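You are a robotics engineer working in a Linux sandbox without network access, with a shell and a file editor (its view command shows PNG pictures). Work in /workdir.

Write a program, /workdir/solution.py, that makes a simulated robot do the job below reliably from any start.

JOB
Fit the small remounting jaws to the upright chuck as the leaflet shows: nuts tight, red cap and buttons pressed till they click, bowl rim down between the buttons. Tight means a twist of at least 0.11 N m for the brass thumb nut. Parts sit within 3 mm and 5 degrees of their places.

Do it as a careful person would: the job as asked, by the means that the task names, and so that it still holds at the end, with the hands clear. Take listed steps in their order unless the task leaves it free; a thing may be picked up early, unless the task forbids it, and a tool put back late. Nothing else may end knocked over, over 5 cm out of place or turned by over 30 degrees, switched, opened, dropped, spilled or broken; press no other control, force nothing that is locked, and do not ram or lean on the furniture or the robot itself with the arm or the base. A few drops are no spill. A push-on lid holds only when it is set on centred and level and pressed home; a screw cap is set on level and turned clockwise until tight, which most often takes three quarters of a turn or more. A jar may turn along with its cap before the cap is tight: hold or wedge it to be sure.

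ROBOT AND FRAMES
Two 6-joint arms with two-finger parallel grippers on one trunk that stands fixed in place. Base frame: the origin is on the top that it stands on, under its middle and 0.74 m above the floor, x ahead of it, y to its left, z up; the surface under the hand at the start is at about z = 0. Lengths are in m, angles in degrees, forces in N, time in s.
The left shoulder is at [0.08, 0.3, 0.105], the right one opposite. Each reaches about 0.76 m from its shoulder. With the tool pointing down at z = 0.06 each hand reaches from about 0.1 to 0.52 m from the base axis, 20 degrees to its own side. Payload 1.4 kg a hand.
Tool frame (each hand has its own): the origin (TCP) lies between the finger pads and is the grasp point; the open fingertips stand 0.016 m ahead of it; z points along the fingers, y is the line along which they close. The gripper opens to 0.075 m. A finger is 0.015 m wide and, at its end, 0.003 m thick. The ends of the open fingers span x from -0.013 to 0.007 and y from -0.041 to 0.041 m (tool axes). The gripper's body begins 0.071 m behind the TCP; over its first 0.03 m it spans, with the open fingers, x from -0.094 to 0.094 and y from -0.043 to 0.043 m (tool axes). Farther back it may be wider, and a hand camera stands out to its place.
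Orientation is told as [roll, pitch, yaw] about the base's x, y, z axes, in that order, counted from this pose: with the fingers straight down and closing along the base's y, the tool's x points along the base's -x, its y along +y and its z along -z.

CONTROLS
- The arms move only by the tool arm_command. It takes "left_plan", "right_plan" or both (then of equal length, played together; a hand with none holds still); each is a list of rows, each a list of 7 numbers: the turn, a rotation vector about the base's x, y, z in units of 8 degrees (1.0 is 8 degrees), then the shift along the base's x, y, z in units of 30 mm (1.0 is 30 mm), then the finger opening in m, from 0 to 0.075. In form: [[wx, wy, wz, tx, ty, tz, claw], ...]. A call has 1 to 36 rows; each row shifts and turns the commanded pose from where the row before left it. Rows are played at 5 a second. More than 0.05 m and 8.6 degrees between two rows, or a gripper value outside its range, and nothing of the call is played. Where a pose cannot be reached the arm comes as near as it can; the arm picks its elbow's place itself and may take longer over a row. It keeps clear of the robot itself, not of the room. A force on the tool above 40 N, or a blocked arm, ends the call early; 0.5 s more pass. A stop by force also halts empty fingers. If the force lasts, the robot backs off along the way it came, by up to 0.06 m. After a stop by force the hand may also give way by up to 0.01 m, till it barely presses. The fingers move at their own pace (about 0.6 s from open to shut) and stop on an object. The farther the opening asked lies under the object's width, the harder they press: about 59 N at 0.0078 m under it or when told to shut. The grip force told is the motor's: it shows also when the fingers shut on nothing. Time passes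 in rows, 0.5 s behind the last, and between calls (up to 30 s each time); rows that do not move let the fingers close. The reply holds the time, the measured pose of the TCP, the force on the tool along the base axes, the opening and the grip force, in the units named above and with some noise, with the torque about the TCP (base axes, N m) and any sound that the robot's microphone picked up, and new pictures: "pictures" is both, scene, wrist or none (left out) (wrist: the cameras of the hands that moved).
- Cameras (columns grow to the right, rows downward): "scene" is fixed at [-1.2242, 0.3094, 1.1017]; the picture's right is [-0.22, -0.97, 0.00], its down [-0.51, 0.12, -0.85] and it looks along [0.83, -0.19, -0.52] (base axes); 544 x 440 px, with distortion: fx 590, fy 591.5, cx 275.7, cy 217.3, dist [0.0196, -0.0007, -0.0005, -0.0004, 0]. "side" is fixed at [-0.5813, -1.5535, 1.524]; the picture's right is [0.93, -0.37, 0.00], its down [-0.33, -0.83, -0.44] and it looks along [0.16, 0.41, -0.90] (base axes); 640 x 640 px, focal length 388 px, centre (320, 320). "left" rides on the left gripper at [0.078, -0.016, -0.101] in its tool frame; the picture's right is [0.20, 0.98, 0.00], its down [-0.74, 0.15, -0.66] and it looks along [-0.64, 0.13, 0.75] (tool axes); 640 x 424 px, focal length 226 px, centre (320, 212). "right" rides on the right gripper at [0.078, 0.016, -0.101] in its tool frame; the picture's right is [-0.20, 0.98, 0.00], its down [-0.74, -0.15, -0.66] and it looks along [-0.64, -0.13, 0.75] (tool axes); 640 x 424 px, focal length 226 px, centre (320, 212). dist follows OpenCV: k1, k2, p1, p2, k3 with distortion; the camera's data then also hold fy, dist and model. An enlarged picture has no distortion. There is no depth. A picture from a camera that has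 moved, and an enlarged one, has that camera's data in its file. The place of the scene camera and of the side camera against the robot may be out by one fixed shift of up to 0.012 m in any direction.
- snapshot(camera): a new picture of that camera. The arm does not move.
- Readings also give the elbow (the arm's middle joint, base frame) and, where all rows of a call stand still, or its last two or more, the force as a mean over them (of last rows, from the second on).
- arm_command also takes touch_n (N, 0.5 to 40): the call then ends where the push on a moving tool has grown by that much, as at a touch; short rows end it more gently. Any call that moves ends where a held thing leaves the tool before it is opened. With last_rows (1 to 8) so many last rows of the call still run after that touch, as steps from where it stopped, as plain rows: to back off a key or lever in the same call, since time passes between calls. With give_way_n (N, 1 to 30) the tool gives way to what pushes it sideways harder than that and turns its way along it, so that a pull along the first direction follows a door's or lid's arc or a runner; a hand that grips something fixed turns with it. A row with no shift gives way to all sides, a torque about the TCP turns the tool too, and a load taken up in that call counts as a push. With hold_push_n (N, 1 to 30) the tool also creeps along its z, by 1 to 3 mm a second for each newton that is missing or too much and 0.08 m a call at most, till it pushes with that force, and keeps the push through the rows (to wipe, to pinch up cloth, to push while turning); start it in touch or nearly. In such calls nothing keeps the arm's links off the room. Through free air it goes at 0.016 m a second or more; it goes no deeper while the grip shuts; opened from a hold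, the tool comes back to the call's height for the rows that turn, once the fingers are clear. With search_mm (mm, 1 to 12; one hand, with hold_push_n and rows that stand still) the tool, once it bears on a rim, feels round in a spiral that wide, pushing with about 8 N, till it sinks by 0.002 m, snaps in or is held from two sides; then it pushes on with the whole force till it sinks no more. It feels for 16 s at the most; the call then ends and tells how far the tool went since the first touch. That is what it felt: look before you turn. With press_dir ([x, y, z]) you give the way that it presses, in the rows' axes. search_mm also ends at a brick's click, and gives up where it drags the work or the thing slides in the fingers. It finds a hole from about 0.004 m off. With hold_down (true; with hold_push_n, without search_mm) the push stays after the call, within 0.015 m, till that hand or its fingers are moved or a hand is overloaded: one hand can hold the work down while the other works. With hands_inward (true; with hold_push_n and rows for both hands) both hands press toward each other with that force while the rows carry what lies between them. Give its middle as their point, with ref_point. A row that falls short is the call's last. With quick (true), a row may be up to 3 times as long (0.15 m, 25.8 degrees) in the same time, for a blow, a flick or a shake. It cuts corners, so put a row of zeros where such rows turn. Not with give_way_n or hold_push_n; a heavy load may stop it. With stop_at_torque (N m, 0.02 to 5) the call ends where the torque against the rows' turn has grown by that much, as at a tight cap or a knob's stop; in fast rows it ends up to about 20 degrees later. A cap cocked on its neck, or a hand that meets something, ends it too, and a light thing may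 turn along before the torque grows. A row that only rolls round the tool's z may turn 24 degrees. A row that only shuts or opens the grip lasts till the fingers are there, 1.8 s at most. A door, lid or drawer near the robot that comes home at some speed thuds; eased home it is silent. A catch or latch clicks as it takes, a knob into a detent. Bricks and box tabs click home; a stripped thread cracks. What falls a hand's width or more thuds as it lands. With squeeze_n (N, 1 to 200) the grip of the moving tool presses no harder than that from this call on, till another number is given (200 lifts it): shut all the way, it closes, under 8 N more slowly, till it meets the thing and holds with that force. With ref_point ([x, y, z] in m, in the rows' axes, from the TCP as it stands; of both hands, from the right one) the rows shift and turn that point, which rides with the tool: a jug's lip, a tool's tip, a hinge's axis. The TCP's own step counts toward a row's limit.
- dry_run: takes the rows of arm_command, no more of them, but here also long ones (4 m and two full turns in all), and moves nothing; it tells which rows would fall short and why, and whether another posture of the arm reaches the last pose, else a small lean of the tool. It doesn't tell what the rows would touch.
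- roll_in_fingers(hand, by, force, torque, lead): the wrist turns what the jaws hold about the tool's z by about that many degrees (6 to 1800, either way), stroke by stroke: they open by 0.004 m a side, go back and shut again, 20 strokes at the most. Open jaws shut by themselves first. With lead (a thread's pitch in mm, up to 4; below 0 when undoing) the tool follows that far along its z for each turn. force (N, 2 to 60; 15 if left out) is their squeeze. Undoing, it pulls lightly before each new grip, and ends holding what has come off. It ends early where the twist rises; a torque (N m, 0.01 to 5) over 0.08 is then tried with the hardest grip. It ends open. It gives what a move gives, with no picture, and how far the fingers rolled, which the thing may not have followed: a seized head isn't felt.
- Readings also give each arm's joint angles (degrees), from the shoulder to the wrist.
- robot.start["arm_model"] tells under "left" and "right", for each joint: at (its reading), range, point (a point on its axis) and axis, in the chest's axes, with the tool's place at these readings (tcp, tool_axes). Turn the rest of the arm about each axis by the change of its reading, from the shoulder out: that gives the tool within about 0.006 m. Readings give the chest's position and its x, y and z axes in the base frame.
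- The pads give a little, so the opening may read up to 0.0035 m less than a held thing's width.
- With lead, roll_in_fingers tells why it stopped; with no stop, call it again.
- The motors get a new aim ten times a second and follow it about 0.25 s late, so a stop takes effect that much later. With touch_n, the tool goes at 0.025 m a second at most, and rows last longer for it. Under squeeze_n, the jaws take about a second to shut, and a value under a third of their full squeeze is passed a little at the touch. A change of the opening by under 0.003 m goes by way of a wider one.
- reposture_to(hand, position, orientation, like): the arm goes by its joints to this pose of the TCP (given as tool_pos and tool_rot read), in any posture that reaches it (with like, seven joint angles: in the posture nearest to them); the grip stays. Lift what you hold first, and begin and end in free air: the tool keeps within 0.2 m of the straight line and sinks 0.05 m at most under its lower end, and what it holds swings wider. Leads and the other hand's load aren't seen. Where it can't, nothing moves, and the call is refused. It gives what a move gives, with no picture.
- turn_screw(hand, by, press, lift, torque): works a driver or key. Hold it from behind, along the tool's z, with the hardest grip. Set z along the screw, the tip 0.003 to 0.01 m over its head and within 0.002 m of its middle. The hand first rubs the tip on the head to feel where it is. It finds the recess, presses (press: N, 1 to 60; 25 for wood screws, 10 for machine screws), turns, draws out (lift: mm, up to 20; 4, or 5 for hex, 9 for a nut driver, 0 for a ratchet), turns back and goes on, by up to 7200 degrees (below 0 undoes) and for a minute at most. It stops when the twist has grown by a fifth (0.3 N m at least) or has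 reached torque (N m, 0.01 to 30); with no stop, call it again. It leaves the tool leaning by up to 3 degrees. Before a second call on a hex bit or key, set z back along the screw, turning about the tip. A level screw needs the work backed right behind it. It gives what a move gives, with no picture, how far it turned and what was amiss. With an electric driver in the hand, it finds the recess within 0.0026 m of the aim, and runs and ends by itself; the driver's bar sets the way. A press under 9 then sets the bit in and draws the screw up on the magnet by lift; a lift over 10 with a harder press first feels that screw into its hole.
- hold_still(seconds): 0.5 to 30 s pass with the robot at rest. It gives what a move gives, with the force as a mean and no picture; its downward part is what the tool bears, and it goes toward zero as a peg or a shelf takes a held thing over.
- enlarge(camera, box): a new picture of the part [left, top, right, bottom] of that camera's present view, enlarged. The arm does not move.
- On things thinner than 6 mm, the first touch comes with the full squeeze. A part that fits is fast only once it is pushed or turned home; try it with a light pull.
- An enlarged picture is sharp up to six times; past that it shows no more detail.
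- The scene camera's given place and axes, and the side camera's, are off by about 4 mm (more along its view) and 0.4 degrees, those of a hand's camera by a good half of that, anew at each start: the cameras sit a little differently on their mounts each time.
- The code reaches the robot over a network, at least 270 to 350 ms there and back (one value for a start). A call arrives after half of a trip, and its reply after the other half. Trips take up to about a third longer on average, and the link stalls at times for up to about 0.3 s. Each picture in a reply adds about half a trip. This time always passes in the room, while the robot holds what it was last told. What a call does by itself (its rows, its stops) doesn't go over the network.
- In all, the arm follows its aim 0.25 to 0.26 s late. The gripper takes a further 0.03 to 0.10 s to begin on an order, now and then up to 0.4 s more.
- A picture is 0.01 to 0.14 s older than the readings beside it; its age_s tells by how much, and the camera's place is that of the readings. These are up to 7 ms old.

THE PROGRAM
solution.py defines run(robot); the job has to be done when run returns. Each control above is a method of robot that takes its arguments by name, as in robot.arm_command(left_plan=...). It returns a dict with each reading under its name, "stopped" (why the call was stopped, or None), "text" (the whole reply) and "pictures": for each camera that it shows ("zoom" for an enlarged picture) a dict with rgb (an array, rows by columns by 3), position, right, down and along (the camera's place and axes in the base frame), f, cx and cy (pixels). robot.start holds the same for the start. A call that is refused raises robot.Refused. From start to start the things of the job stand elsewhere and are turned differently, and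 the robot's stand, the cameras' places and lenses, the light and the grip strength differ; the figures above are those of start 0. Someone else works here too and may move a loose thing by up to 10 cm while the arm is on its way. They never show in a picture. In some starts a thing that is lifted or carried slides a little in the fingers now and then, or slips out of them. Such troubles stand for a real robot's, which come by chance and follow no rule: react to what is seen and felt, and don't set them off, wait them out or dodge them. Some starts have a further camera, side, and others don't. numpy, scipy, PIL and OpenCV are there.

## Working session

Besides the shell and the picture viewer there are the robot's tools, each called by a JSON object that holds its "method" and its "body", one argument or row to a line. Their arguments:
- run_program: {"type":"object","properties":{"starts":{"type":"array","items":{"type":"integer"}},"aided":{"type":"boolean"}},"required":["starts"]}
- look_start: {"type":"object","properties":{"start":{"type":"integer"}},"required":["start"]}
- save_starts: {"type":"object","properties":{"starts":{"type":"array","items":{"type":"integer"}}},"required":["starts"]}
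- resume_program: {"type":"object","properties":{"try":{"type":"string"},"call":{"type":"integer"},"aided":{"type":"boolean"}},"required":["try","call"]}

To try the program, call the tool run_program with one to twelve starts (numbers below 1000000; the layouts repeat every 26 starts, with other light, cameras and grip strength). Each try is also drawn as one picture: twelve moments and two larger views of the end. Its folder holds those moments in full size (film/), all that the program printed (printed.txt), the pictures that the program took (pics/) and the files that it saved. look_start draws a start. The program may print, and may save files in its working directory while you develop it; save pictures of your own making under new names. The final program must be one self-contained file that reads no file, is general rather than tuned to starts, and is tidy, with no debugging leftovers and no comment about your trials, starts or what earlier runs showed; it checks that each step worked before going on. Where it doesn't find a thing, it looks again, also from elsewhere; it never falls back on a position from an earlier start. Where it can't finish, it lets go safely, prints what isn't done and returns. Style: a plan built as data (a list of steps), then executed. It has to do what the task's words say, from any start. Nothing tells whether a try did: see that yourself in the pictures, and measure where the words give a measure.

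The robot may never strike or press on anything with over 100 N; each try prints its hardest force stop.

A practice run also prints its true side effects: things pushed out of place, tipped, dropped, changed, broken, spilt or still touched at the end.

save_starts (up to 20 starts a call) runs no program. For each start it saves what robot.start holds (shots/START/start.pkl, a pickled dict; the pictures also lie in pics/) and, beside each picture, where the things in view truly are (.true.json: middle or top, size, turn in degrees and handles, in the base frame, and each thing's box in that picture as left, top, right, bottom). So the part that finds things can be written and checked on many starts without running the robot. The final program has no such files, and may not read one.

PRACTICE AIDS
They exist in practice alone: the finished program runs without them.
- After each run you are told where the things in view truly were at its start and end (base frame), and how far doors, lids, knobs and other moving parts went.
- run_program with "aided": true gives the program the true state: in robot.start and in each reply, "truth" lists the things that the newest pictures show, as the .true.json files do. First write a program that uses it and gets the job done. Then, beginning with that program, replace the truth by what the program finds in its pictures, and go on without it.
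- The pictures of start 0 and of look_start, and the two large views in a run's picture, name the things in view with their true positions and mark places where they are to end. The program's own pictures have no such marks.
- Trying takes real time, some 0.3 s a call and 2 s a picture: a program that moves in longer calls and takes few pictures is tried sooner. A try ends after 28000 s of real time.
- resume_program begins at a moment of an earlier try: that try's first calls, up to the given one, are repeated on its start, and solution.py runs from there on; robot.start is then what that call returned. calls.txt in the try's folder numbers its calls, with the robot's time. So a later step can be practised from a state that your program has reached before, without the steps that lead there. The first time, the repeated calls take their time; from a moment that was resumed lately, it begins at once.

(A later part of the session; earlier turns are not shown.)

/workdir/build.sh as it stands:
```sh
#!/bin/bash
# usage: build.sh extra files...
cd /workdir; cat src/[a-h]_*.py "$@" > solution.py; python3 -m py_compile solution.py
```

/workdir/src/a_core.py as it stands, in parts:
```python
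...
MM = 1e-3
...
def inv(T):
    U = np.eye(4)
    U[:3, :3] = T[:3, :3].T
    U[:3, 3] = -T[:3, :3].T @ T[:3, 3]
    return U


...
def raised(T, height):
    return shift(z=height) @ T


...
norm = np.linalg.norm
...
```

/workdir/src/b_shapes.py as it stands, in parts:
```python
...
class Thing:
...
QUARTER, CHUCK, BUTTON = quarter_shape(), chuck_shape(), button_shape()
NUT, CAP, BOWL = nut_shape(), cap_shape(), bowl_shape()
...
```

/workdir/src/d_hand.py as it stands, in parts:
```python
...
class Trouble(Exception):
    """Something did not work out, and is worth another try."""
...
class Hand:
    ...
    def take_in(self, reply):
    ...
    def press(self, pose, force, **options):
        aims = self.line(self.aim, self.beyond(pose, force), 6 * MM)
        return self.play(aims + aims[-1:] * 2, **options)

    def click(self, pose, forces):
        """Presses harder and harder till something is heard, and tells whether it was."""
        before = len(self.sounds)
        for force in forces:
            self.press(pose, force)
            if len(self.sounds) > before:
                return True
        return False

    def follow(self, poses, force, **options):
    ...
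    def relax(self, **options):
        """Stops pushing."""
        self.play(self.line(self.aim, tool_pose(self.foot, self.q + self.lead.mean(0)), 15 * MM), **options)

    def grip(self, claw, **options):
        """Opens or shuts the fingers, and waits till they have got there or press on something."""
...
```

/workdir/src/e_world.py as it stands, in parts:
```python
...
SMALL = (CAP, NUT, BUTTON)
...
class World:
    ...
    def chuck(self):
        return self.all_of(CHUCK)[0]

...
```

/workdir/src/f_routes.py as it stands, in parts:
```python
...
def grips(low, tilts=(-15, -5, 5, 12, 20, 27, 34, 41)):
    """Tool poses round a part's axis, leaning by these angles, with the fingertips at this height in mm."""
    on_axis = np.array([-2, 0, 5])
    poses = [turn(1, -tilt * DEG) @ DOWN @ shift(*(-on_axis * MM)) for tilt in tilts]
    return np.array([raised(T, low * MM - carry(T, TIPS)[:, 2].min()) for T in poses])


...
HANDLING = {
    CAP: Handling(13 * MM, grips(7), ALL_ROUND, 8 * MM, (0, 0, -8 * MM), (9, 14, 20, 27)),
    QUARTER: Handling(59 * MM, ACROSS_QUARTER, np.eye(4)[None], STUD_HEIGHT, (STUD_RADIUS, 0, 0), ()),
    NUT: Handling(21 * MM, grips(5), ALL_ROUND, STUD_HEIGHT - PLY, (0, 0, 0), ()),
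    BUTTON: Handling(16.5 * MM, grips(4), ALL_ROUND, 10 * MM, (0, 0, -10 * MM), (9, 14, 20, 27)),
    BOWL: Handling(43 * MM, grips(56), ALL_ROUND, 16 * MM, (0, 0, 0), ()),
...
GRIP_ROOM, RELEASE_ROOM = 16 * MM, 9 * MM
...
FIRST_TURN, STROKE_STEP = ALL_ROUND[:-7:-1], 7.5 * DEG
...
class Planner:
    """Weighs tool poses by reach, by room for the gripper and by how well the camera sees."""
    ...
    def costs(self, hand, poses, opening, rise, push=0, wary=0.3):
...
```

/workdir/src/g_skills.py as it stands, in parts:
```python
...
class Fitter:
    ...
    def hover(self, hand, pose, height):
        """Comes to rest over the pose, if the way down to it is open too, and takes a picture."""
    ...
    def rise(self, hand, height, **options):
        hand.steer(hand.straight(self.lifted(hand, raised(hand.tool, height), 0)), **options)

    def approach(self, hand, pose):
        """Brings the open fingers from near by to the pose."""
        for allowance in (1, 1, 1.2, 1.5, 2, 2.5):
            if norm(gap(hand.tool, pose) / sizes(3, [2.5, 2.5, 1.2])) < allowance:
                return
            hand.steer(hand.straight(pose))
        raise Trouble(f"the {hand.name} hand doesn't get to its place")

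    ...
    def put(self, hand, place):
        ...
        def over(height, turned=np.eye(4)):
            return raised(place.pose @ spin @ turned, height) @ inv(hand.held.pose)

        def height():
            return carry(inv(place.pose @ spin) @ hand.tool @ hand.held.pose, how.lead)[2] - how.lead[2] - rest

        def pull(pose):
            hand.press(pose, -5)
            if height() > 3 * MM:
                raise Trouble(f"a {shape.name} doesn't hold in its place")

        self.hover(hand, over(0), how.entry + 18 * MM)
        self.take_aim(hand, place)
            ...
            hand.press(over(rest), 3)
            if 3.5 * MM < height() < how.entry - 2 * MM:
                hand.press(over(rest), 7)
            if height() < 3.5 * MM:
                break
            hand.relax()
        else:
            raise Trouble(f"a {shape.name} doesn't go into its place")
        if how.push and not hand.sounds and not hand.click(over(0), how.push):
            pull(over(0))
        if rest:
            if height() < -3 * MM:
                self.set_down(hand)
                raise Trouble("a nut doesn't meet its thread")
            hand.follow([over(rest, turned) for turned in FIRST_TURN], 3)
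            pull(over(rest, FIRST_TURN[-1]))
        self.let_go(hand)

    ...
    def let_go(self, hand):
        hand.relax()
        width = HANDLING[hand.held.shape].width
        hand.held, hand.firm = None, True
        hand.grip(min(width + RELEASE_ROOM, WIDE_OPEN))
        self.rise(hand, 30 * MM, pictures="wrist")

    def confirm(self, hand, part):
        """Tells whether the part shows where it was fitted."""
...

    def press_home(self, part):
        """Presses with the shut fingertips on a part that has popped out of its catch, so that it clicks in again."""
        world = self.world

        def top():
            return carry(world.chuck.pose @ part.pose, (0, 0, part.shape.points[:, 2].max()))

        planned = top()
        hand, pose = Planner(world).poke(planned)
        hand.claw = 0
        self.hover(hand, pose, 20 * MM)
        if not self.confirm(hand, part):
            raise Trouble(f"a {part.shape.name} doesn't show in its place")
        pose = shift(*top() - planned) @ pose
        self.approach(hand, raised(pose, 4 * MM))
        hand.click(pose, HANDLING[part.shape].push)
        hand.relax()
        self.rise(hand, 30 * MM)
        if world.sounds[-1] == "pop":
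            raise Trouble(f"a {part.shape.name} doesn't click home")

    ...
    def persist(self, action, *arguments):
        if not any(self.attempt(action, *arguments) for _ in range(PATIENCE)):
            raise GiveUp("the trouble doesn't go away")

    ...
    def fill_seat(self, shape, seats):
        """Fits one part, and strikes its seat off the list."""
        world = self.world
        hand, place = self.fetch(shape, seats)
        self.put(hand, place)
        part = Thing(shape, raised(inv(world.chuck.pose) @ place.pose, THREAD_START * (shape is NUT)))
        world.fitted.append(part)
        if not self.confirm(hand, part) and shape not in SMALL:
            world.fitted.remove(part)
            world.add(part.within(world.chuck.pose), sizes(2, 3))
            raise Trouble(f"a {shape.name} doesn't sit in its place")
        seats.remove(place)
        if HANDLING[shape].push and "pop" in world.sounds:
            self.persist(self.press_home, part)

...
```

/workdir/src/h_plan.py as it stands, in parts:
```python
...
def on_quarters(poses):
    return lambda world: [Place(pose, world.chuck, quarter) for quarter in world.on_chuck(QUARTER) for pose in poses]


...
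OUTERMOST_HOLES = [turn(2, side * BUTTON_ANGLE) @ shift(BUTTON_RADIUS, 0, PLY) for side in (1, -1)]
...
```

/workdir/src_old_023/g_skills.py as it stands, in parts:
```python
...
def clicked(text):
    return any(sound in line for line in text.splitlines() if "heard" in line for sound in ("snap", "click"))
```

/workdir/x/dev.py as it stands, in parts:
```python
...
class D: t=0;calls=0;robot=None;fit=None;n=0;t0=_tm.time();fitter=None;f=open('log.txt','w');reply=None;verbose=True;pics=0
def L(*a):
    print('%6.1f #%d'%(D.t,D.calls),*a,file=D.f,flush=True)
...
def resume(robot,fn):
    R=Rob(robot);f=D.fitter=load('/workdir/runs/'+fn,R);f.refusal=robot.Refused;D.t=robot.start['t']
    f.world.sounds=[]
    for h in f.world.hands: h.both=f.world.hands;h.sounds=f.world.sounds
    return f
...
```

```bash
cd /workdir && grep -n "^SMALL\|^STOCK\|SMALL =" src/*.py; python3 - <<'E'
p='src/g_skills.py';s=open(p).read()
def rep(a,b):
    global s
    assert s.count(a)==1,a
    s=s.replace(a,b)
rep('''        def pull(pose):
            hand.press(pose, -5)
            if height() > 3 * MM:
                raise Trouble(f"a {shape.name} doesn't hold in its place")

''','')
rep('''        if how.push and not hand.sounds and not hand.click(over(0), how.push):
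            pull(over(0))
''','''        if not hand.sounds:
            hand.click(over(0), how.push)
''')
rep('''            pull(over(rest, FIRST_TURN[-1]))
''','''            hand.press(over(rest, FIRST_TURN[-1]), -5)
            if height() > 3 * MM:
                raise Trouble("a nut doesn't hold on its thread")
''')
rep('''    def press_home(self, part):
        """Presses with the shut fingertips on a part that has popped out of its catch, so that it clicks in again."""
''','''    def clicked(self):
        """Tells whether the part last put has been heard to click in, and not to pop out since."""
        return bool(self.world.sounds) and self.world.sounds[-1] != "pop"

    def press_home(self, part):
        """Presses with the shut fingertips on a part that is in its place but not in its catch."""
''')
rep('''        if world.sounds[-1] == "pop":
''','''        if not self.clicked():
''')
rep('''        if not self.confirm(hand, part) and shape not in SMALL:
''','''        if not (self.confirm(hand, part) or shape is NUT or world.sounds):
''')
rep('''        if HANDLING[shape].push and "pop" in world.sounds:
''','''        if HANDLING[shape].push and not self.clicked():
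''')
open(p,'w').write(s)
p='src/d_hand.py';s=open(p).read()
rep('''        """Presses harder and harder till something is heard, and tells whether it was."""
        before = len(self.sounds)
        for force in forces:
            self.press(pose, force)
            if len(self.sounds) > before:
                return True
        return False
''','''        """Presses harder and harder till something is heard."""
        before = len(self.sounds)
        for force in forces:
            if len(self.sounds) == before:
                self.press(pose, force)
''')
open(p,'w').write(s)
E
grep -h "heard" runs/05[29]_*/log.txt runs/04[24]_*/log.txt | sed 's/.*heard/heard/' | sort | uniq -c | sort -rn | head; grep -h "confirm \(cap\|quarter\|bowl\|nut\) False" runs/05[29]_*/log.txt runs/04[24]_*/log.txt | head
```

```text
src/e_world.py:3:STOCK = {BOARD: 1, QUARTER: 4, BOWL: 1, CHUCK: 1, CAP: 1, NUT: 4, BUTTON: 8}
src/e_world.py:4:SMALL = (CAP, NUT, BUTTON)
    428 heard: snap']
     11 heard: pop']
```

```bash
cd /workdir && python3 - <<'E'
p='src/g_skills.py';s=open(p).read()
def rep(a,b):
    global s
    assert s.count(a)==1,a
    s=s.replace(a,b)
rep('''        if not (self.confirm(hand, part) or shape is NUT or world.sounds):
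''','''        caught = shape is NUT or HANDLING[shape].push and world.sounds
        if not self.confirm(hand, part) and not caught:
''')
open(p,'w').write(s)
E
cat > x/e12.py <<'E'
def run(robot):
    try:
        f=resume(robot,'059_start243/step_button_488.pkl');f.goal=None;w=f.world
        seats=on_quarters(OUTERMOST_HOLES)(w)
        s=min(seats,key=lambda s:norm((inv(w.chuck.pose)@s.pose)[:3,3]-np.array([-73.9,-30.7,12])*MM));part=Thing(BUTTON,inv(w.chuck.pose)@s.pose)
        for h in w.hands:
            h.take_in(robot.start);h.aim=h.read;h.claw=h.opening
        h=next(h for h in w.hands if h.name=='right');h.claw=0
        h.held=Thing(BUTTON,inv(h.tool)@w.chuck.pose@part.pose)
        f.let_go(h);w.fitted.append(part);f.confirm(h,part);L('sound',h.sounds,f.clicked())
        f.persist(f.press_home,part)
        for h in w.hands:
            if h.claw==0: break
        pose=w.chuck.pose@part.pose;how=HANDLING[BUTTON]
        c=Planner(w).costs(h,raised(pose@how.spins[:,None]@how.grips,0),how.width+GRIP_ROOM,12*MM)
        a,b=np.unravel_index(c.argmin(),c.shape);g=how.spins[a]@how.grips[b]
        h.claw=how.width+GRIP_ROOM;f.hover(h,pose@g,25*MM);f.confirm(h,part);pose=w.chuck.pose@part.pose
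        f.approach(h,pose@g);h.grip(0);L('gripped',h.opening)
        for F in (-2,-4,-6,-9): h.press(pose@g,F)
        h.relax();h.grip(0.03);f.rise(h,30*MM)
    except Exception:
        import traceback;L(traceback.format_exc()[-900:])
    L('END real %.0f s, pictures %d'%(_tm.time()-D.t0,D.pics))
E
./build.sh x/dev.py x/e12.py
```

```text
(no output)
```

{"method": "resume_program", "body": {
  "try": "059_start243",
  "call": 506
}}

```text
start 243: the program ran to its end; ended at 1086 s after 35 calls; force stops 0; side effects: none; picture: runs/060_start243/film.png
truly, at the start (base frame, m): small plywood quarter middle [0.204, -0.068, 0.006], turned -34.0 degrees; small plywood quarter middle [0.298, -0.353, 0.006], turned -98.0 degrees; small plywood quarter middle [0.423, -0.357, 0.006], turned -121.0 degrees; small plywood quarter middle [0.199, 0.099, 0.006], turned 100.0 degrees; rough ash bowl middle [0.587, 0.172, 0.032], turned -105.0 degrees; red dust cap middle [0.369, -0.003, 0.023], turned -91.0 degrees; brass thumb nut middle [0.329, 0.165, 0.025], turned -91.0 degrees; black jaw button middle [0.371, 0.165, 0.021], turned -91.0 degrees; black jaw button middle [0.413, 0.164, 0.021], turned -91.0 degrees; brass thumb nut middle [0.329, 0.123, 0.025], turned -91.0 degrees; black jaw button middle [0.371, 0.123, 0.021], turned -91.0 degrees; black jaw button middle [0.413, 0.122, 0.021], turned -91.0 degrees; brass thumb nut middle [0.328, 0.081, 0.025], turned -91.0 degrees; black jaw button middle [0.37, 0.081, 0.021], turned -91.0 degrees; black jaw button middle [0.412, 0.08, 0.021], turned -91.0 degrees; brass thumb nut middle [0.328, 0.039, 0.025], turned -91.0 degrees
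truly, at the end (base frame, m): small plywood quarter middle [0.348, -0.218, 0.078], turned -180.0 degrees; small plywood quarter middle [0.348, -0.102, 0.078], turned 0.0 degrees; small plywood quarter middle [0.406, -0.16, 0.078], turned -89.0 degrees; small plywood quarter middle [0.29, -0.16, 0.078], turned 90.0 degrees; rough ash bowl middle [0.587, 0.172, 0.032], turned -105.0 degrees; red dust cap middle [0.348, -0.16, 0.069], turned -105.0 degrees; brass thumb nut middle [0.348, -0.114, 0.091], turned -102.0 degrees; black jaw button middle [0.371, 0.164, 0.021], turned -91.0 degrees; black jaw button middle [0.413, 0.163, 0.021], turned -91.0 degrees; brass thumb nut middle [0.348, -0.206, 0.091], turned -115.0 degrees; black jaw button middle [0.371, 0.122, 0.021], turned -91.0 degrees; black jaw button middle [0.413, 0.121, 0.021], turned -91.0 degrees; brass thumb nut middle [0.394, -0.16, 0.091], turned -98.0 degrees; black jaw button middle [0.371, 0.08, 0.021], turned -91.0 degrees; black jaw button middle [0.413, 0.079, 0.021], turned -91.0 degrees; brass thumb nut middle [0.302, -0.16, 0.091], turned -97.0 degrees
Trouble: a button doesn't show in its place
```

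```bash
cd /workdir && cut -c1-190 runs/060_start243/log.txt; ls runs/060_start243
```

```text
1033.2 #4   look r chuck True q0.85 n238 [-0.4   0.32 -0.05  1.3  -0.71 -0.43]
1033.2 #4   measure button True q0.95 n42 [ 0.   -0.07 -0.02 -0.17  0.03  0.07]
1033.2 #4   confirm button True [-73.7 -30.6  12.1] lean 0.1
1033.2 #4 sound [] False
1033.2 #4 PRESS HOME button [-73.7 -30.6  12.1]
1038.9 #6    << ['heard: snap']
1038.9 #6   SETTLE off [ 0.49  2.06  5.84  1.01 -1.36 -0.3 ] F [-1.6, -0.2, 1.4]
1038.9 #7   look r chuck True q0.87 n197 [ 0.19 -0.13  0.14  0.04  1.33 -0.1 ]
1038.9 #7   measure button False q1.00 n7 [-0.03  0.02  0.    0.01 -0.06 -0.  ]
1038.9 #7   confirm button False [-73.7 -30.6  12.1] lean 0.1
1038.9 #7 TROUBLE a button doesn't show in its place
1043.4 #10 PRESS HOME button [-73.7 -30.6  12.1]
1048.8 #12   SETTLE off [ 0.59  0.68 -0.32 -1.69 -0.53 -0.6 ] F [0.6, 0.2, -0.2]
1048.8 #13   look r chuck True q0.65 n567 [-0.12  0.12  0.07  0.33 -0.09 -0.68]
1048.8 #13   measure button True q1.00 n44 [ 0.2   0.13  0.06  0.07 -0.05  0.21]
1048.8 #13   confirm button True [-73.8 -30.6  12.3] lean 0.2
1051.6 #14   steer miss [-0.12 -0.08  0.01 -1.18 -2.24 -0.2 ] want [-0.61 -0.65  3.97 -1.94  0.53  0.61] dq [-0.25 -0.49  0.5  -0.06 -0.09  0.26] lead [-0.59 -0.79  0.32  1.2   1.07  0.73] F
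1052.9 #15   steer miss [-0.3   0.23  0.08 -2.69 -1.48 -0.38] want [ 0.25  0.45 -0.47  0.06  0.1  -0.28] dq [ 0.06 -0.35  0.42  0.27 -0.18  0.05] lead [-0.4   0.28 -0.6   1.98  1.22  0.15] F
1054.2 #16   steer miss [-0.09  0.23 -0.28 -0.98 -0.3  -0.58] want [-0.06  0.35 -0.42 -0.27  0.18 -0.05] dq [ 0.    0.01  0.12  0.14 -0.03 -0.29] lead [-0.67  0.16 -0.59  1.05  1.2   0.45] F
1056.1 #17   press 9 F [0.95, -0.45, 10.21] off [-0.3   0.14 -0.12 -0.78 -0.27  3.03]
1057.7 #18   press 14 F [-0.94, -0.14, 15.21] off [-0.21 -0.06 -0.21 -0.57 -0.8   2.57]
1059.4 #19   press 20 F [-0.44, -0.36, 20.64] off [-0.21 -0.16 -0.31 -0.46 -1.21  2.39]
1061.0 #20   press 27 F [-0.77, -0.13, 24.9] off [-0.59  0.55 -0.26 -1.31 -2.13 -1.16]
1064.6 #22   home ok
1069.2 #24   SETTLE off [ 0.61  0.4  -0.32 -1.54 -0.77 -0.49] F [1.6, 0.1, 0.5]
1069.2 #25   look r chuck True q0.65 n544 [-0.03  0.01 -0.07  0.42 -0.54 -0.02]
1069.2 #25   measure button True q0.98 n43 [-0.1  -0.01  0.18 -0.    0.03 -0.02]
1069.2 #25   confirm button True [-73.8 -30.6  12.3] lean 0.1
1072.2 #26   steer miss [-0.17 -0.17 -0.36 -0.02 -0.31  1.48] want [-0.73 -0.08  5.69 -4.16  0.87  0.7 ] dq [ 0.08 -0.2  -0.17  0.28 -0.23 -0.39] lead [-0.94 -0.8   0.99  0.71  1.45  1.27] F
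1073.5 #27   steer miss [-0.14  0.12 -0.05 -0.49 -0.24 -0.98] want [-0.04  0.16  0.2  -0.28  0.25  0.38] dq [ 0.04  0.05  0.18 -0.06 -0.09 -0.08] lead [-0.96  0.15  0.76  0.86  1.47  1.24] F
1075.0 #28 gripped 0.0162
1076.7 #29   press -2 F [-1.28, -0.82, -2.97] off [ 0.16  0.17  0.27 -0.76  0.74 -0.29]
1078.2 #30   press -4 F [-0.57, -0.06, -5.52] off [ 0.17  0.27  0.27 -1.05  0.74 -0.21]
1079.6 #31   press -6 F [1.01, -0.34, -5.37] off [ 0.18  0.27  0.27 -1.15  1.04 -0.22]
1081.0 #32    << ['heard: pop']
1081.0 #32   press -9 F [0.2, -0.5, -1.33] off [ 0.48 -0.28  0.3  -1.07  1.27  5.69]
1085.6 #35 END real 582 s, pictures 8
calls.txt
confirm0007.pkl
film
film.png
home0004.pkl
home0010.pkl
log.txt
m0004_put.jpg
m0006_settle.jpg
m0007_putfail.jpg
m0012_settle.jpg
m0013_put.jpg
m0024_settle.jpg
m0025_put.jpg
pics
printed.txt
solution.py
trouble0007.pkl
```

```bash
cd /workdir && ./build.sh && python3 tidy.py; grep -n "import\|open(\|print(" solution.py; cp solution.py old/solution_061.py
```

```text
1943 lines
7:import contextlib
8:import itertools
9:import re
10:from collections import namedtuple
12:import cv2
13:import numpy as np
14:from scipy import ndimage
15:from scipy.linalg import block_diag
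16:from scipy.optimize import linear_sum_assignment
17:from scipy.spatial import ConvexHull
18:from scipy.spatial.transform import Rotation
1821:            print("Trouble:", trouble)
1935:            print(f"Gave up: {reason}. Not done:", "; ".join(left.words for left in PLAN[index:]))
1938:        print("All steps are done.")
1942:        print(f"The hands aren't clear: {reason}")
```

{"method": "run_program", "body": {
  "starts": [247,248,249,250,251,252,253,254,255,256,257,258]
}}

```text
start 247: the program ran to its end; ended at 1426 s after 712 calls; force stops 0; side effects: none; picture: runs/061_start247/film.png
truly, at the start (base frame, m): small plywood quarter middle [0.146, -0.188, 0.006], turned 4.0 degrees; small plywood quarter middle [0.299, -0.244, 0.006], turned -96.0 degrees; small plywood quarter middle [0.401, -0.26, 0.006], turned -90.0 degrees; small plywood quarter middle [0.368, 0.193, 0.006], turned -87.0 degrees; rough ash bowl middle [0.504, 0.3, 0.032], turned -96.0 degrees; red dust cap middle [0.238, 0.105, 0.023], turned -85.0 degrees; brass thumb nut middle [0.162, 0.279, 0.025], turned -64.0 degrees; black jaw button middle [0.224, 0.272, 0.021], turned -85.0 degrees; black jaw button middle [0.266, 0.276, 0.021], turned -85.0 degrees; brass thumb nut middle [0.186, 0.227, 0.025], turned -85.0 degrees; black jaw button middle [0.227, 0.23, 0.021], turned -85.0 degrees; black jaw button middle [0.269, 0.234, 0.021], turned -85.0 degrees; brass thumb nut middle [0.176, 0.184, 0.025], turned 116.0 degrees; black jaw button middle [0.231, 0.189, 0.021], turned -85.0 degrees; black jaw button middle [0.273, 0.192, 0.021], turned -85.0 degrees; brass thumb nut middle [0.192, 0.143, 0.025], turned -85.0 degrees
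truly, at the end (base frame, m): small plywood quarter middle [0.306, -0.06, 0.078], turned -90.0 degrees; small plywood quarter middle [0.248, -0.118, 0.078], turned 180.0 degrees; small plywood quarter middle [0.19, -0.06, 0.078], turned 90.0 degrees; small plywood quarter middle [0.248, -0.002, 0.078], turned 0.0 degrees; rough ash bowl middle [0.247, -0.06, 0.116], turned -157.0 degrees; red dust cap middle [0.248, -0.06, 0.069], turned -100.0 degrees; brass thumb nut middle [0.294, -0.06, 0.091], turned 169.0 degrees; black jaw button middle [0.278, 0.014, 0.087], turned -78.0 degrees; black jaw button middle [0.174, -0.029, 0.087], turned -137.0 degrees; brass thumb nut middle [0.202, -0.06, 0.091], turned -143.0 degrees; black jaw button middle [0.217, 0.014, 0.087], turned -139.0 degrees; black jaw button middle [0.322, -0.029, 0.087], turned -123.0 degrees; brass thumb nut middle [0.248, -0.014, 0.091], turned 93.0 degrees; black jaw button middle [0.174, -0.091, 0.087], turned -124.0 degrees; black jaw button middle [0.217, -0.134, 0.087], turned -124.0 degrees; brass thumb nut middle [0.248, -0.106, 0.091], turned -98.0 degrees
Trouble: the left hand can't get there
Trouble: the left hand can't get there
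Trouble: a nut is not where it was
Trouble: the left hand can't get there
Trouble: the left hand can't get there
Trouble: the left hand can't get there
All steps are done.

start 248: the program ran to its end; ended at 1593 s after 828 calls; force stops 0; side effects: none; picture: runs/061_start248/film.png
truly, at the start (base frame, m): small plywood quarter middle [0.144, -0.162, 0.006], turned 169.0 degrees; small plywood quarter middle [0.397, -0.254, 0.006], turned 155.0 degrees; small plywood quarter middle [0.452, -0.063, 0.006], turned 109.0 degrees; small plywood quarter middle [0.459, 0.142, 0.006], turned -60.0 degrees; rough ash bowl middle [0.449, 0.335, 0.032], turned -107.0 degrees; red dust cap middle [0.178, -0.007, 0.023], turned -123.0 degrees; brass thumb nut middle [0.234, 0.157, 0.025], turned -123.0 degrees; black jaw button middle [0.269, 0.134, 0.021], turned -123.0 degrees; black jaw button middle [0.305, 0.111, 0.021], turned -123.0 degrees; brass thumb nut middle [0.211, 0.121, 0.025], turned -123.0 degrees; black jaw button middle [0.246, 0.099, 0.021], turned -123.0 degrees; black jaw button middle [0.282, 0.076, 0.021], turned -123.0 degrees; brass thumb nut middle [0.188, 0.086, 0.025], turned -123.0 degrees; black jaw button middle [0.224, 0.063, 0.021], turned -123.0 degrees; black jaw button middle [0.259, 0.04, 0.021], turned -123.0 degrees; brass thumb nut middle [0.165, 0.051, 0.025], turned -123.0 degrees
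truly, at the end (base frame, m): small plywood quarter middle [0.29, -0.06, 0.078], turned 90.0 degrees; small plywood quarter middle [0.406, -0.06, 0.078], turned -89.0 degrees; small plywood quarter middle [0.348, -0.118, 0.078], turned 180.0 degrees; small plywood quarter middle [0.348, -0.002, 0.078], turned 1.0 degrees; rough ash bowl middle [0.349, -0.061, 0.116], turned -152.0 degrees; red dust cap middle [0.348, -0.06, 0.069], turned -138.0 degrees; brass thumb nut middle [0.394, -0.06, 0.091], turned -145.0 degrees; black jaw button middle [0.421, -0.029, 0.087], turned -146.0 degrees; black jaw button middle [0.317, 0.013, 0.087], turned -130.0 degrees; brass thumb nut middle [0.348, -0.014, 0.091], turned -134.0 degrees; black jaw button middle [0.422, -0.09, 0.087], turned -161.0 degrees; black jaw button middle [0.317, -0.133, 0.087], turned -147.0 degrees; brass thumb nut middle [0.348, -0.106, 0.091], turned -145.0 degrees; black jaw button middle [0.378, -0.134, 0.087], turned -161.0 degrees; black jaw button middle [0.378, 0.014, 0.087], turned -115.0 degrees; brass thumb nut middle [0.302, -0.06, 0.091], turned -135.0 degrees
All steps are done.

start 249: the program ran to its end; ended at 1585 s after 854 calls; force stops 0; side effects: none; picture: runs/061_start249/film.png
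truly, at the start (base frame, m): small plywood quarter middle [0.159, -0.399, 0.006], turned -175.0 degrees; small plywood quarter middle [0.315, -0.351, 0.006], turned 118.0 degrees; small plywood quarter middle [0.469, -0.36, 0.006], turned -84.0 degrees; small plywood quarter middle [0.428, 0.055, 0.006], turned -82.0 degrees; rough ash bowl middle [0.541, 0.245, 0.032], turned -96.0 degrees; button board middle [0.28, 0.128, 0.009], turned -79.0 degrees; leaflet middle [0.643, -0.16, 0.133], turned -90.0 degrees; padauk wedge middle [0.363, -0.615, 0.012], turned -90.0 degrees; maple wedge middle [0.293, -0.615, 0.012], turned -90.0 degrees; walnut floor disc middle [0.503, -0.65, 0.012], turned -90.0 degrees; maple wedge middle [0.363, -0.7, 0.012], turned -90.0 degrees; walnut wedge middle [0.293, -0.7, 0.012], turned -90.0 degrees
truly, at the end (base frame, m): small plywood quarter middle [0.29, -0.16, 0.078], turned 90.0 degrees; small plywood quarter middle [0.348, -0.218, 0.078], turned 180.0 degrees; small plywood quarter middle [0.348, -0.102, 0.078], turned 1.0 degrees; small plywood quarter middle [0.406, -0.16, 0.078], turned -90.0 degrees; rough ash bowl middle [0.348, -0.162, 0.116], turned -127.0 degrees; black jaw button middle [0.378, -0.086, 0.087], turned -85.0 degrees; black jaw button middle [0.317, -0.234, 0.087], turned -132.0 degrees; black jaw button middle [0.422, -0.129, 0.087], turned -115.0 degrees
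Trouble: a button doesn't go into its place
Trouble: a button has turned in the fingers
All steps are done.

start 250: the program ran to its end; ended at 1399 s after 706 calls; force stops 0; side effects: none; picture: runs/061_start250/film.png
truly, at the start (base frame, m): small plywood quarter middle [0.126, -0.01, 0.006], turned -118.0 degrees; small plywood quarter middle [0.482, 0.15, 0.006], turned -94.0 degrees; small plywood quarter middle [0.217, 0.269, 0.006], turned 176.0 degrees; small plywood quarter middle [0.47, 0.417, 0.006], turned -82.0 degrees; rough ash bowl middle [0.574, 0.625, 0.032], turned -101.0 degrees; red dust cap middle [0.343, 0.422, 0.023], turned -56.0 degrees; brass thumb nut middle [0.204, 0.553, 0.025], turned 145.0 degrees; black jaw button middle [0.248, 0.562, 0.021], turned -56.0 degrees; black jaw button middle [0.283, 0.585, 0.021], turned -56.0 degrees; brass thumb nut middle [0.237, 0.503, 0.025], turned -56.0 degrees; black jaw button middle [0.272, 0.527, 0.021], turned -56.0 degrees; brass thumb nut middle [0.261, 0.468, 0.025], turned -56.0 degrees; black jaw button middle [0.296, 0.492, 0.021], turned -56.0 degrees; brass thumb nut middle [0.284, 0.434, 0.025], turned -56.0 degrees; black jaw button middle [0.319, 0.457, 0.021], turned -56.0 degrees; maple wedge middle [0.363, -0.3, 0.012], turned -90.0 degrees
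truly, at the end (base frame, m): small plywood quarter middle [0.348, 0.298, 0.078], turned 0.0 degrees; small plywood quarter middle [0.406, 0.24, 0.078], turned -90.0 degrees; small plywood quarter middle [0.29, 0.24, 0.078], turned 90.0 degrees; small plywood quarter middle [0.348, 0.182, 0.078], turned 180.0 degrees; rough ash bowl middle [0.346, 0.24, 0.116], turned -147.0 degrees; black jaw button middle [0.317, 0.166, 0.087], turned -122.0 degrees; black jaw button middle [0.317, 0.314, 0.087], turned -94.0 degrees; black jaw button middle [0.379, 0.166, 0.087], turned -124.0 degrees; black jaw button middle [0.378, 0.314, 0.087], turned -79.0 degrees
Trouble: the left hand doesn't get to its place
All steps are done.

start 251: the program ran to its end; ended at 1380 s after 715 calls; force stops 0; side effects: none; picture: runs/061_start251/film.png
truly, at the start (base frame, m): small plywood quarter middle [0.151, -0.145, 0.006], turned -141.0 degrees; small plywood quarter middle [0.471, -0.151, 0.006], turned -93.0 degrees; small plywood quarter middle [0.494, -0.325, 0.006], turned -97.0 degrees; small plywood quarter middle [0.424, 0.049, 0.006], turned -78.0 degrees; rough ash bowl middle [0.539, 0.246, 0.032], turned -84.0 degrees; red dust cap middle [0.283, -0.029, 0.023], turned -87.0 degrees; brass thumb nut middle [0.232, 0.137, 0.025], turned -87.0 degrees; black jaw button middle [0.274, 0.139, 0.021], turned -87.0 degrees; black jaw button middle [0.316, 0.141, 0.021], turned -87.0 degrees; brass thumb nut middle [0.235, 0.095, 0.025], turned -87.0 degrees; black jaw button middle [0.276, 0.097, 0.021], turned -87.0 degrees; black jaw button middle [0.318, 0.1, 0.021], turned -87.0 degrees; brass thumb nut middle [0.237, 0.053, 0.025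], turned -87.0 degrees; black jaw button middle [0.279, 0.055, 0.021], turned -87.0 degrees; black jaw button middle [0.321, 0.058, 0.021], turned -87.0 degrees; brass thumb nut middle [0.239, 0.011, 0.025], turned -87.0 degrees
truly, at the end (base frame, m): small plywood quarter middle [0.348, -0.218, 0.078], turned -180.0 degrees; small plywood quarter middle [0.29, -0.16, 0.078], turned 90.0 degrees; small plywood quarter middle [0.348, -0.102, 0.078], turned 0.0 degrees; small plywood quarter middle [0.406, -0.16, 0.078], turned -89.0 degrees; rough ash bowl middle [0.347, -0.16, 0.116], turned -145.0 degrees; black jaw button middle [0.422, -0.129, 0.087], turned -125.0 degrees; black jaw button middle [0.317, -0.086, 0.087], turned -110.0 degrees; black jaw button middle [0.378, -0.086, 0.087], turned -126.0 degrees; black jaw button middle [0.422, -0.19, 0.087], turned -125.0 degrees; black jaw button middle [0.317, -0.234, 0.087], turned -126.0 degrees; black jaw button middle [0.379, -0.234, 0.087], turned -125.0 degrees; black jaw button middle [0.274, -0.13, 0.087], turned -95.0 degrees; black jaw button middle [0.274, -0.191, 0.087], turned -110.0 degrees
All steps are done.

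start 252: the program ran to its end; ended at 1417 s after 738 calls; force stops 0; side effects: none; picture: runs/061_start252/film.png
truly, at the start (base frame, m): small plywood quarter middle [0.126, -0.099, 0.006], turned 95.0 degrees; small plywood quarter middle [0.321, -0.134, 0.006], turned -101.0 degrees; small plywood quarter middle [0.474, -0.165, 0.006], turned -89.0 degrees; small plywood quarter middle [0.496, 0.143, 0.006], turned -88.0 degrees; rough ash bowl middle [0.555, 0.428, 0.032], turned -114.0 degrees; red dust cap middle [0.312, 0.168, 0.023], turned -62.0 degrees; black jaw button middle [0.234, 0.317, 0.021], turned -62.0 degrees; black jaw button middle [0.271, 0.336, 0.021], turned -62.0 degrees; brass thumb nut middle [0.216, 0.26, 0.025], turned -62.0 degrees; black jaw button middle [0.254, 0.279, 0.021], turned -62.0 degrees; black jaw button middle [0.291, 0.299, 0.021], turned -62.0 degrees; brass thumb nut middle [0.236, 0.223, 0.025], turned -62.0 degrees; black jaw button middle [0.273, 0.242, 0.021], turned -62.0 degrees; black jaw button middle [0.31, 0.262, 0.021], turned -62.0 degrees; brass thumb nut middle [0.255, 0.186, 0.025], turned -62.0 degrees; black jaw button middle [0.292, 0.205, 0.021], turned -62.0 degrees
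truly, at the end (base frame, m): small plywood quarter middle [0.29, 0.04, 0.078], turned 90.0 degrees; small plywood quarter middle [0.348, -0.018, 0.078], turned -179.0 degrees; small plywood quarter middle [0.406, 0.04, 0.078], turned -89.0 degrees; small plywood quarter middle [0.348, 0.098, 0.078], turned 1.0 degrees; rough ash bowl middle [0.347, 0.041, 0.116], turned 172.0 degrees; red dust cap middle [0.348, 0.04, 0.069], turned -62.0 degrees; black jaw button middle [0.317, 0.113, 0.087], turned -129.0 degrees; black jaw button middle [0.421, 0.071, 0.087], turned -113.0 degrees; brass thumb nut middle [0.348, -0.006, 0.091], turned -99.0 degrees; black jaw button middle [0.378, 0.114, 0.087], turned -86.0 degrees; black jaw button middle [0.422, 0.01, 0.087], turned -101.0 degrees; brass thumb nut middle [0.348, 0.086, 0.091], turned -45.0 degrees; black jaw button middle [0.274, 0.071, 0.087], turned -100.0 degrees; black jaw button middle [0.318, -0.034, 0.087], turned -99.0 degrees; brass thumb nut middle [0.394, 0.04, 0.091], turned -46.0 degrees; black jaw button middle [0.274, 0.009, 0.087], turned -100.0 degrees
All steps are done.

start 253: the program ran to its end; ended at 1449 s after 783 calls; force stops 0; side effects: none; picture: runs/061_start253/film.png
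truly, at the start (base frame, m): small plywood quarter middle [0.252, -0.322, 0.006], turned 23.0 degrees; small plywood quarter middle [0.388, -0.376, 0.006], turned -94.0 degrees; small plywood quarter middle [0.485, -0.353, 0.006], turned -90.0 degrees; small plywood quarter middle [0.17, 0.077, 0.006], turned 156.0 degrees; rough ash bowl middle [0.563, 0.222, 0.032], turned -80.0 degrees; red dust cap middle [0.361, 0.025, 0.023], turned -88.0 degrees; brass thumb nut middle [0.292, 0.202, 0.025], turned -1.0 degrees; black jaw button middle [0.354, 0.193, 0.021], turned -88.0 degrees; black jaw button middle [0.396, 0.195, 0.021], turned -88.0 degrees; brass thumb nut middle [0.314, 0.149, 0.025], turned -88.0 degrees; black jaw button middle [0.356, 0.151, 0.021], turned -88.0 degrees; black jaw button middle [0.398, 0.153, 0.021], turned -88.0 degrees; brass thumb nut middle [0.315, 0.107, 0.025], turned -88.0 degrees; black jaw button middle [0.357, 0.109, 0.021], turned -88.0 degrees; black jaw button middle [0.399, 0.111, 0.021], turned -88.0 degrees; brass thumb nut middle [0.302, 0.054, 0.025], turned -103.0 degrees
truly, at the end (base frame, m): small plywood quarter middle [0.348, -0.102, 0.078], turned 0.0 degrees; small plywood quarter middle [0.406, -0.16, 0.078], turned -90.0 degrees; small plywood quarter middle [0.348, -0.218, 0.078], turned -180.0 degrees; small plywood quarter middle [0.29, -0.16, 0.078], turned 90.0 degrees; rough ash bowl middle [0.349, -0.161, 0.116], turned -126.0 degrees; black jaw button middle [0.317, -0.086, 0.087], turned -108.0 degrees; black jaw button middle [0.274, -0.129, 0.087], turned -109.0 degrees; black jaw button middle [0.422, -0.129, 0.087], turned -142.0 degrees; black jaw button middle [0.378, -0.086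, 0.087], turned -128.0 degrees; black jaw button middle [0.274, -0.19, 0.087], turned -142.0 degrees; black jaw button middle [0.422, -0.19, 0.087], turned -142.0 degrees; black jaw button middle [0.318, -0.234, 0.087], turned -111.0 degrees; black jaw button middle [0.379, -0.234, 0.087], turned -157.0 degrees
Trouble: a button is not where it was
Trouble: a button is not where it was
All steps are done.

start 254: the program ran to its end; ended at 1352 s after 717 calls; force stops 0; side effects: none; picture: runs/061_start254/film.png
truly, at the start (base frame, m): small plywood quarter middle [0.165, -0.216, 0.006], turned 2.0 degrees; small plywood quarter middle [0.148, -0.405, 0.006], turned -10.0 degrees; small plywood quarter middle [0.355, -0.388, 0.006], turned 119.0 degrees; small plywood quarter middle [0.396, 0.132, 0.006], turned -91.0 degrees; rough ash bowl middle [0.572, 0.218, 0.032], turned -102.0 degrees; leaflet middle [0.643, -0.16, 0.133], turned -90.0 degrees; button board middle [0.239, 0.034, 0.009], turned -106.0 degrees; padauk wedge middle [0.363, -0.615, 0.012], turned -90.0 degrees; maple wedge middle [0.293, -0.615, 0.012], turned -90.0 degrees; walnut floor disc middle [0.503, -0.65, 0.012], turned -90.0 degrees; maple wedge middle [0.363, -0.7, 0.012], turned -90.0 degrees; walnut wedge middle [0.293, -0.7, 0.012], turned -90.0 degrees
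truly, at the end (base frame, m): small plywood quarter middle [0.29, -0.16, 0.078], turned 90.0 degrees; small plywood quarter middle [0.406, -0.16, 0.078], turned -90.0 degrees; small plywood quarter middle [0.348, -0.218, 0.078], turned 180.0 degrees; small plywood quarter middle [0.348, -0.102, 0.078], turned 0.0 degrees; rough ash bowl middle [0.347, -0.161, 0.116], turned -163.0 degrees; black jaw button middle [0.422, -0.129, 0.087], turned -144.0 degrees; black jaw button middle [0.379, -0.086, 0.087], turned -129.0 degrees; black jaw button middle [0.274, -0.191, 0.087], turned -145.0 degrees; black jaw button middle [0.317, -0.234, 0.087], turned -159.0 degrees
Trouble: a quarter has turned in the fingers
Trouble: a bowl is not where it was
All steps are done.

start 255: the program ran to its end; ended at 1499 s after 797 calls; force stops 0; side effects: none; picture: runs/061_start255/film.png
truly, at the start (base frame, m): small plywood quarter middle [0.058, -0.167, 0.006], turned -168.0 degrees; small plywood quarter middle [0.312, -0.298, 0.006], turned -66.0 degrees; small plywood quarter middle [0.434, -0.295, 0.006], turned -96.0 degrees; small plywood quarter middle [0.426, 0.068, 0.006], turned -93.0 degrees; rough ash bowl middle [0.47, 0.304, 0.032], turned -55.0 degrees; button board middle [0.247, 0.108, 0.009], turned -83.0 degrees; leaflet middle [0.593, -0.11, 0.133], turned -90.0 degrees; padauk wedge middle [0.313, -0.565, 0.012], turned -90.0 degrees; maple wedge middle [0.243, -0.565, 0.012], turned -90.0 degrees; walnut floor disc middle [0.453, -0.6, 0.012], turned -90.0 degrees; maple wedge middle [0.313, -0.65, 0.012], turned -90.0 degrees; walnut wedge middle [0.243, -0.65, 0.012], turned -90.0 degrees
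truly, at the end (base frame, m): small plywood quarter middle [0.356, -0.11, 0.078], turned -89.0 degrees; small plywood quarter middle [0.298, -0.052, 0.078], turned 0.0 degrees; small plywood quarter middle [0.24, -0.11, 0.078], turned 90.0 degrees; small plywood quarter middle [0.298, -0.168, 0.078], turned -180.0 degrees; rough ash bowl middle [0.297, -0.108, 0.116], turned -99.0 degrees; black jaw button middle [0.328, -0.036, 0.087], turned -89.0 degrees; black jaw button middle [0.371, -0.079, 0.087], turned -119.0 degrees; black jaw button middle [0.224, -0.141, 0.087], turned -105.0 degrees; black jaw button middle [0.267, -0.184, 0.087], turned -120.0 degrees
Trouble: a quarter is not where it was
Trouble: the right hand can't get there
Trouble: the right hand can't get there
Trouble: the right hand can't get there
Trouble: the right hand can't get there
Trouble: the left hand can't get there
Trouble: the left hand can't get there
Trouble: the right hand can't get there
Trouble: the right hand can't get there
Trouble: the left hand can't get there
Trouble: the right hand can't get there
Trouble: a quarter has turned in the fingers
All steps are done.

start 256: the program ran to its end; ended at 1463 s after 753 calls; force stops 0; side effects: none; picture: runs/061_start256/film.png
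truly, at the start (base frame, m): small plywood quarter middle [0.301, -0.333, 0.006], turned -71.0 degrees; small plywood quarter middle [0.463, 0.034, 0.006], turned -88.0 degrees; small plywood quarter middle [0.455, -0.302, 0.006], turned -68.0 degrees; small plywood quarter middle [0.204, -0.095, 0.006], turned -91.0 degrees; rough ash bowl middle [0.575, 0.294, 0.032], turned 44.0 degrees; red dust cap middle [0.252, 0.122, 0.023], turned -122.0 degrees; brass thumb nut middle [0.305, 0.287, 0.025], turned -122.0 degrees; black jaw button middle [0.341, 0.264, 0.021], turned -122.0 degrees; black jaw button middle [0.376, 0.242, 0.021], turned -122.0 degrees; brass thumb nut middle [0.283, 0.251, 0.025], turned -122.0 degrees; black jaw button middle [0.318, 0.229, 0.021], turned -122.0 degrees; black jaw button middle [0.354, 0.206, 0.021], turned -122.0 degrees; brass thumb nut middle [0.261, 0.215, 0.025], turned -122.0 degrees; black jaw button middle [0.296, 0.193, 0.021], turned -122.0 degrees; black jaw button middle [0.332, 0.171, 0.021], turned -122.0 degrees; brass thumb nut middle [0.227, 0.18, 0.025], turned 96.0 degrees
truly, at the end (base frame, m): small plywood quarter middle [0.29, -0.06, 0.078], turned 90.0 degrees; small plywood quarter middle [0.348, -0.002, 0.078], turned 0.0 degrees; small plywood quarter middle [0.406, -0.06, 0.078], turned -89.0 degrees; small plywood quarter middle [0.348, -0.118, 0.078], turned -179.0 degrees; rough ash bowl middle [0.347, -0.059, 0.116], turned -15.0 degrees; black jaw button middle [0.274, -0.091, 0.087], turned 172.0 degrees; black jaw button middle [0.421, -0.029, 0.087], turned -143.0 degrees; black jaw button middle [0.318, -0.134, 0.087], turned -172.0 degrees; black jaw button middle [0.378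, 0.014, 0.087], turned -143.0 degrees; black jaw button middle [0.317, 0.013, 0.087], turned -143.0 degrees; black jaw button middle [0.274, -0.03, 0.087], turned -143.0 degrees; black jaw button middle [0.422, -0.09, 0.087], turned -158.0 degrees; black jaw button middle [0.379, -0.133, 0.087], turned -143.0 degrees
All steps are done.

start 257: the program ran to its end; ended at 1365 s after 711 calls; force stops 0; side effects: none; picture: runs/061_start257/film.png
truly, at the start (base frame, m): small plywood quarter middle [0.183, -0.215, 0.006], turned -128.0 degrees; small plywood quarter middle [0.391, -0.198, 0.006], turned -74.0 degrees; small plywood quarter middle [0.147, -0.007, 0.006], turned 132.0 degrees; small plywood quarter middle [0.479, 0.174, 0.006], turned -95.0 degrees; rough ash bowl middle [0.523, 0.446, 0.032], turned -98.0 degrees; black jaw button middle [0.302, 0.367, 0.021], turned -99.0 degrees; black jaw button middle [0.344, 0.36, 0.021], turned -99.0 degrees; black jaw button middle [0.295, 0.326, 0.021], turned -99.0 degrees; black jaw button middle [0.337, 0.319, 0.021], turned -99.0 degrees; black jaw button middle [0.33, 0.277, 0.021], turned -99.0 degrees; black jaw button middle [0.323, 0.236, 0.021], turned -99.0 degrees; button board middle [0.289, 0.284, 0.009], turned -99.0 degrees; padauk wedge middle [0.363, -0.415, 0.012], turned -90.0 degrees; maple wedge middle [0.293, -0.415, 0.012], turned -90.0 degrees; walnut floor disc middle [0.503, -0.45, 0.012], turned -90.0 degrees; maple wedge middle [0.363, -0.5, 0.012], turned -90.0 degrees
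truly, at the end (base frame, m): small plywood quarter middle [0.406, 0.04, 0.078], turned -90.0 degrees; small plywood quarter middle [0.348, -0.018, 0.078], turned -179.0 degrees; small plywood quarter middle [0.29, 0.04, 0.078], turned 90.0 degrees; small plywood quarter middle [0.348, 0.098, 0.078], turned 0.0 degrees; rough ash bowl middle [0.347, 0.041, 0.116], turned -173.0 degrees; black jaw button middle [0.379, -0.033, 0.087], turned -165.0 degrees; black jaw button middle [0.421, 0.071, 0.087], turned -137.0 degrees; black jaw button middle [0.378, 0.114, 0.087], turned -137.0 degrees; black jaw button middle [0.317, 0.114, 0.087], turned -137.0 degrees; black jaw button middle [0.274, 0.01, 0.087], turned -138.0 degrees; black jaw button middle [0.318, -0.034, 0.087], turned -136.0 degrees
Trouble: the right hand stopped: stopped in row 8 (right hand): the held thing left the tool; the commanded pose is now the measured one
All steps are done.

start 258: the program ran to its end; ended at 1439 s after 738 calls; force stops 0; side effects: none; picture: runs/061_start258/film.png
truly, at the start (base frame, m): small plywood quarter middle [0.232, -0.104, 0.006], turned 19.0 degrees; small plywood quarter middle [0.323, -0.331, 0.006], turned 119.0 degrees; small plywood quarter middle [0.469, -0.233, 0.006], turned -90.0 degrees; small plywood quarter middle [0.472, 0.007, 0.006], turned -98.0 degrees; rough ash bowl middle [0.593, 0.212, 0.032], turned -83.0 degrees; red dust cap middle [0.347, 0.039, 0.023], turned -64.0 degrees; brass thumb nut middle [0.235, 0.172, 0.025], turned -64.0 degrees; black jaw button middle [0.273, 0.19, 0.021], turned -64.0 degrees; black jaw button middle [0.31, 0.209, 0.021], turned -64.0 degrees; brass thumb nut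 middle [0.253, 0.134, 0.025], turned -64.0 degrees; black jaw button middle [0.291, 0.153, 0.021], turned -64.0 degrees; black jaw button middle [0.329, 0.171, 0.021], turned -64.0 degrees; brass thumb nut middle [0.272, 0.096, 0.025], turned -64.0 degrees; black jaw button middle [0.31, 0.115, 0.021], turned -64.0 degrees; black jaw button middle [0.347, 0.133, 0.021], turned -64.0 degrees; brass thumb nut middle [0.29, 0.059, 0.025], turned -64.0 degrees
truly, at the end (base frame, m): small plywood quarter middle [0.348, -0.102, 0.078], turned 0.0 degrees; small plywood quarter middle [0.348, -0.218, 0.078], turned -180.0 degrees; small plywood quarter middle [0.29, -0.16, 0.078], turned 90.0 degrees; small plywood quarter middle [0.406, -0.16, 0.078], turned -89.0 degrees; rough ash bowl middle [0.347, -0.159, 0.116], turned -118.0 degrees; black jaw button middle [0.378, -0.086, 0.087], turned -87.0 degrees; black jaw button middle [0.317, -0.086, 0.087], turned -101.0 degrees; black jaw button middle [0.379, -0.234, 0.087], turned -116.0 degrees; black jaw button middle [0.274, -0.191, 0.087], turned -101.0 degrees; black jaw button middle [0.317, -0.234, 0.087], turned -101.0 degrees
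Trouble: the left hand stopped: stopped in row 10 (left hand): the held thing left the tool; the commanded pose is now the measured one
All steps are done.
```

```bash
cd /workdir; cat t50.py; echo ----; cat t52.py; ls runs/061_start247/ runs/061_start247/film | head -40; ls runs/061_start247/pics | tail -8
```

```text
import glob, sys
from PIL import Image, ImageDraw
tiles=[]
for d in sorted(glob.glob('runs/056_*')):
    z=sorted(glob.glob(d+'/pics/*_zoom.png'), key=lambda p:int(p.split('/')[-1].split('_')[0]))[-1]
    im=Image.open(z).convert('RGB'); im.thumbnail((480,400))
    t=Image.new('RGB',(480,400)); t.paste(im,(0,0)); ImageDraw.Draw(t).text((4,4),d[-3:],fill='yellow')
    tiles.append(t)
M=Image.new('RGB',(1920,1200))
for i,t in enumerate(tiles): M.paste(t,((i%4)*480,(i//4)*400))
M.save('v/end056.png')
----
import glob
from PIL import Image, ImageDraw
M=Image.new('RGB',(1920,1080))
num=lambda p:int(p.split('/')[-1].split('_')[0])
for i,d in enumerate(sorted(glob.glob('runs/056_*'))):
    ps=sorted([p for p in glob.glob(d+'/pics/*.png') if 'zoom' not in p], key=num)
    gaps=[ps[k] for k in range(1,len(ps)) if num(ps[k])-num(ps[k-1])>=6]
    p=gaps[-2]
    im=Image.open(p).convert('RGB').crop((160,0,560,300)).resize((480,360),Image.LANCZOS)
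    ImageDraw.Draw(im).text((4,4),d[-3:]+' '+p.split('/')[-1],fill='yellow')
    M.paste(im,((i%4)*480,(i//4)*360))
M.save('v/before_bowl56.png')
runs/061_start247/:
calls.txt
film
film.png
pics
printed.txt
solution.py

runs/061_start247/film:
00_0s.png
01_59s.png
02_102s.png
03_171s.png
04_246s.png
05_344s.png
06_480s.png
07_657s.png
08_861s.png
09_1063s.png
10_1245s.png
11_1426s.png
762_left.json
762_left.png
763_zoom.json
763_zoom.png
768_left.json
768_left.png
769_zoom.json
769_zoom.png
```

```bash
cd /workdir && sed -i 's/056/061/g; s/bowl56/bowl61/' t50.py t52.py && python3 t50.py && python3 t52.py && ls v/end061.png v/before_bowl61.png
```

```text
v/before_bowl61.png
v/end061.png
```

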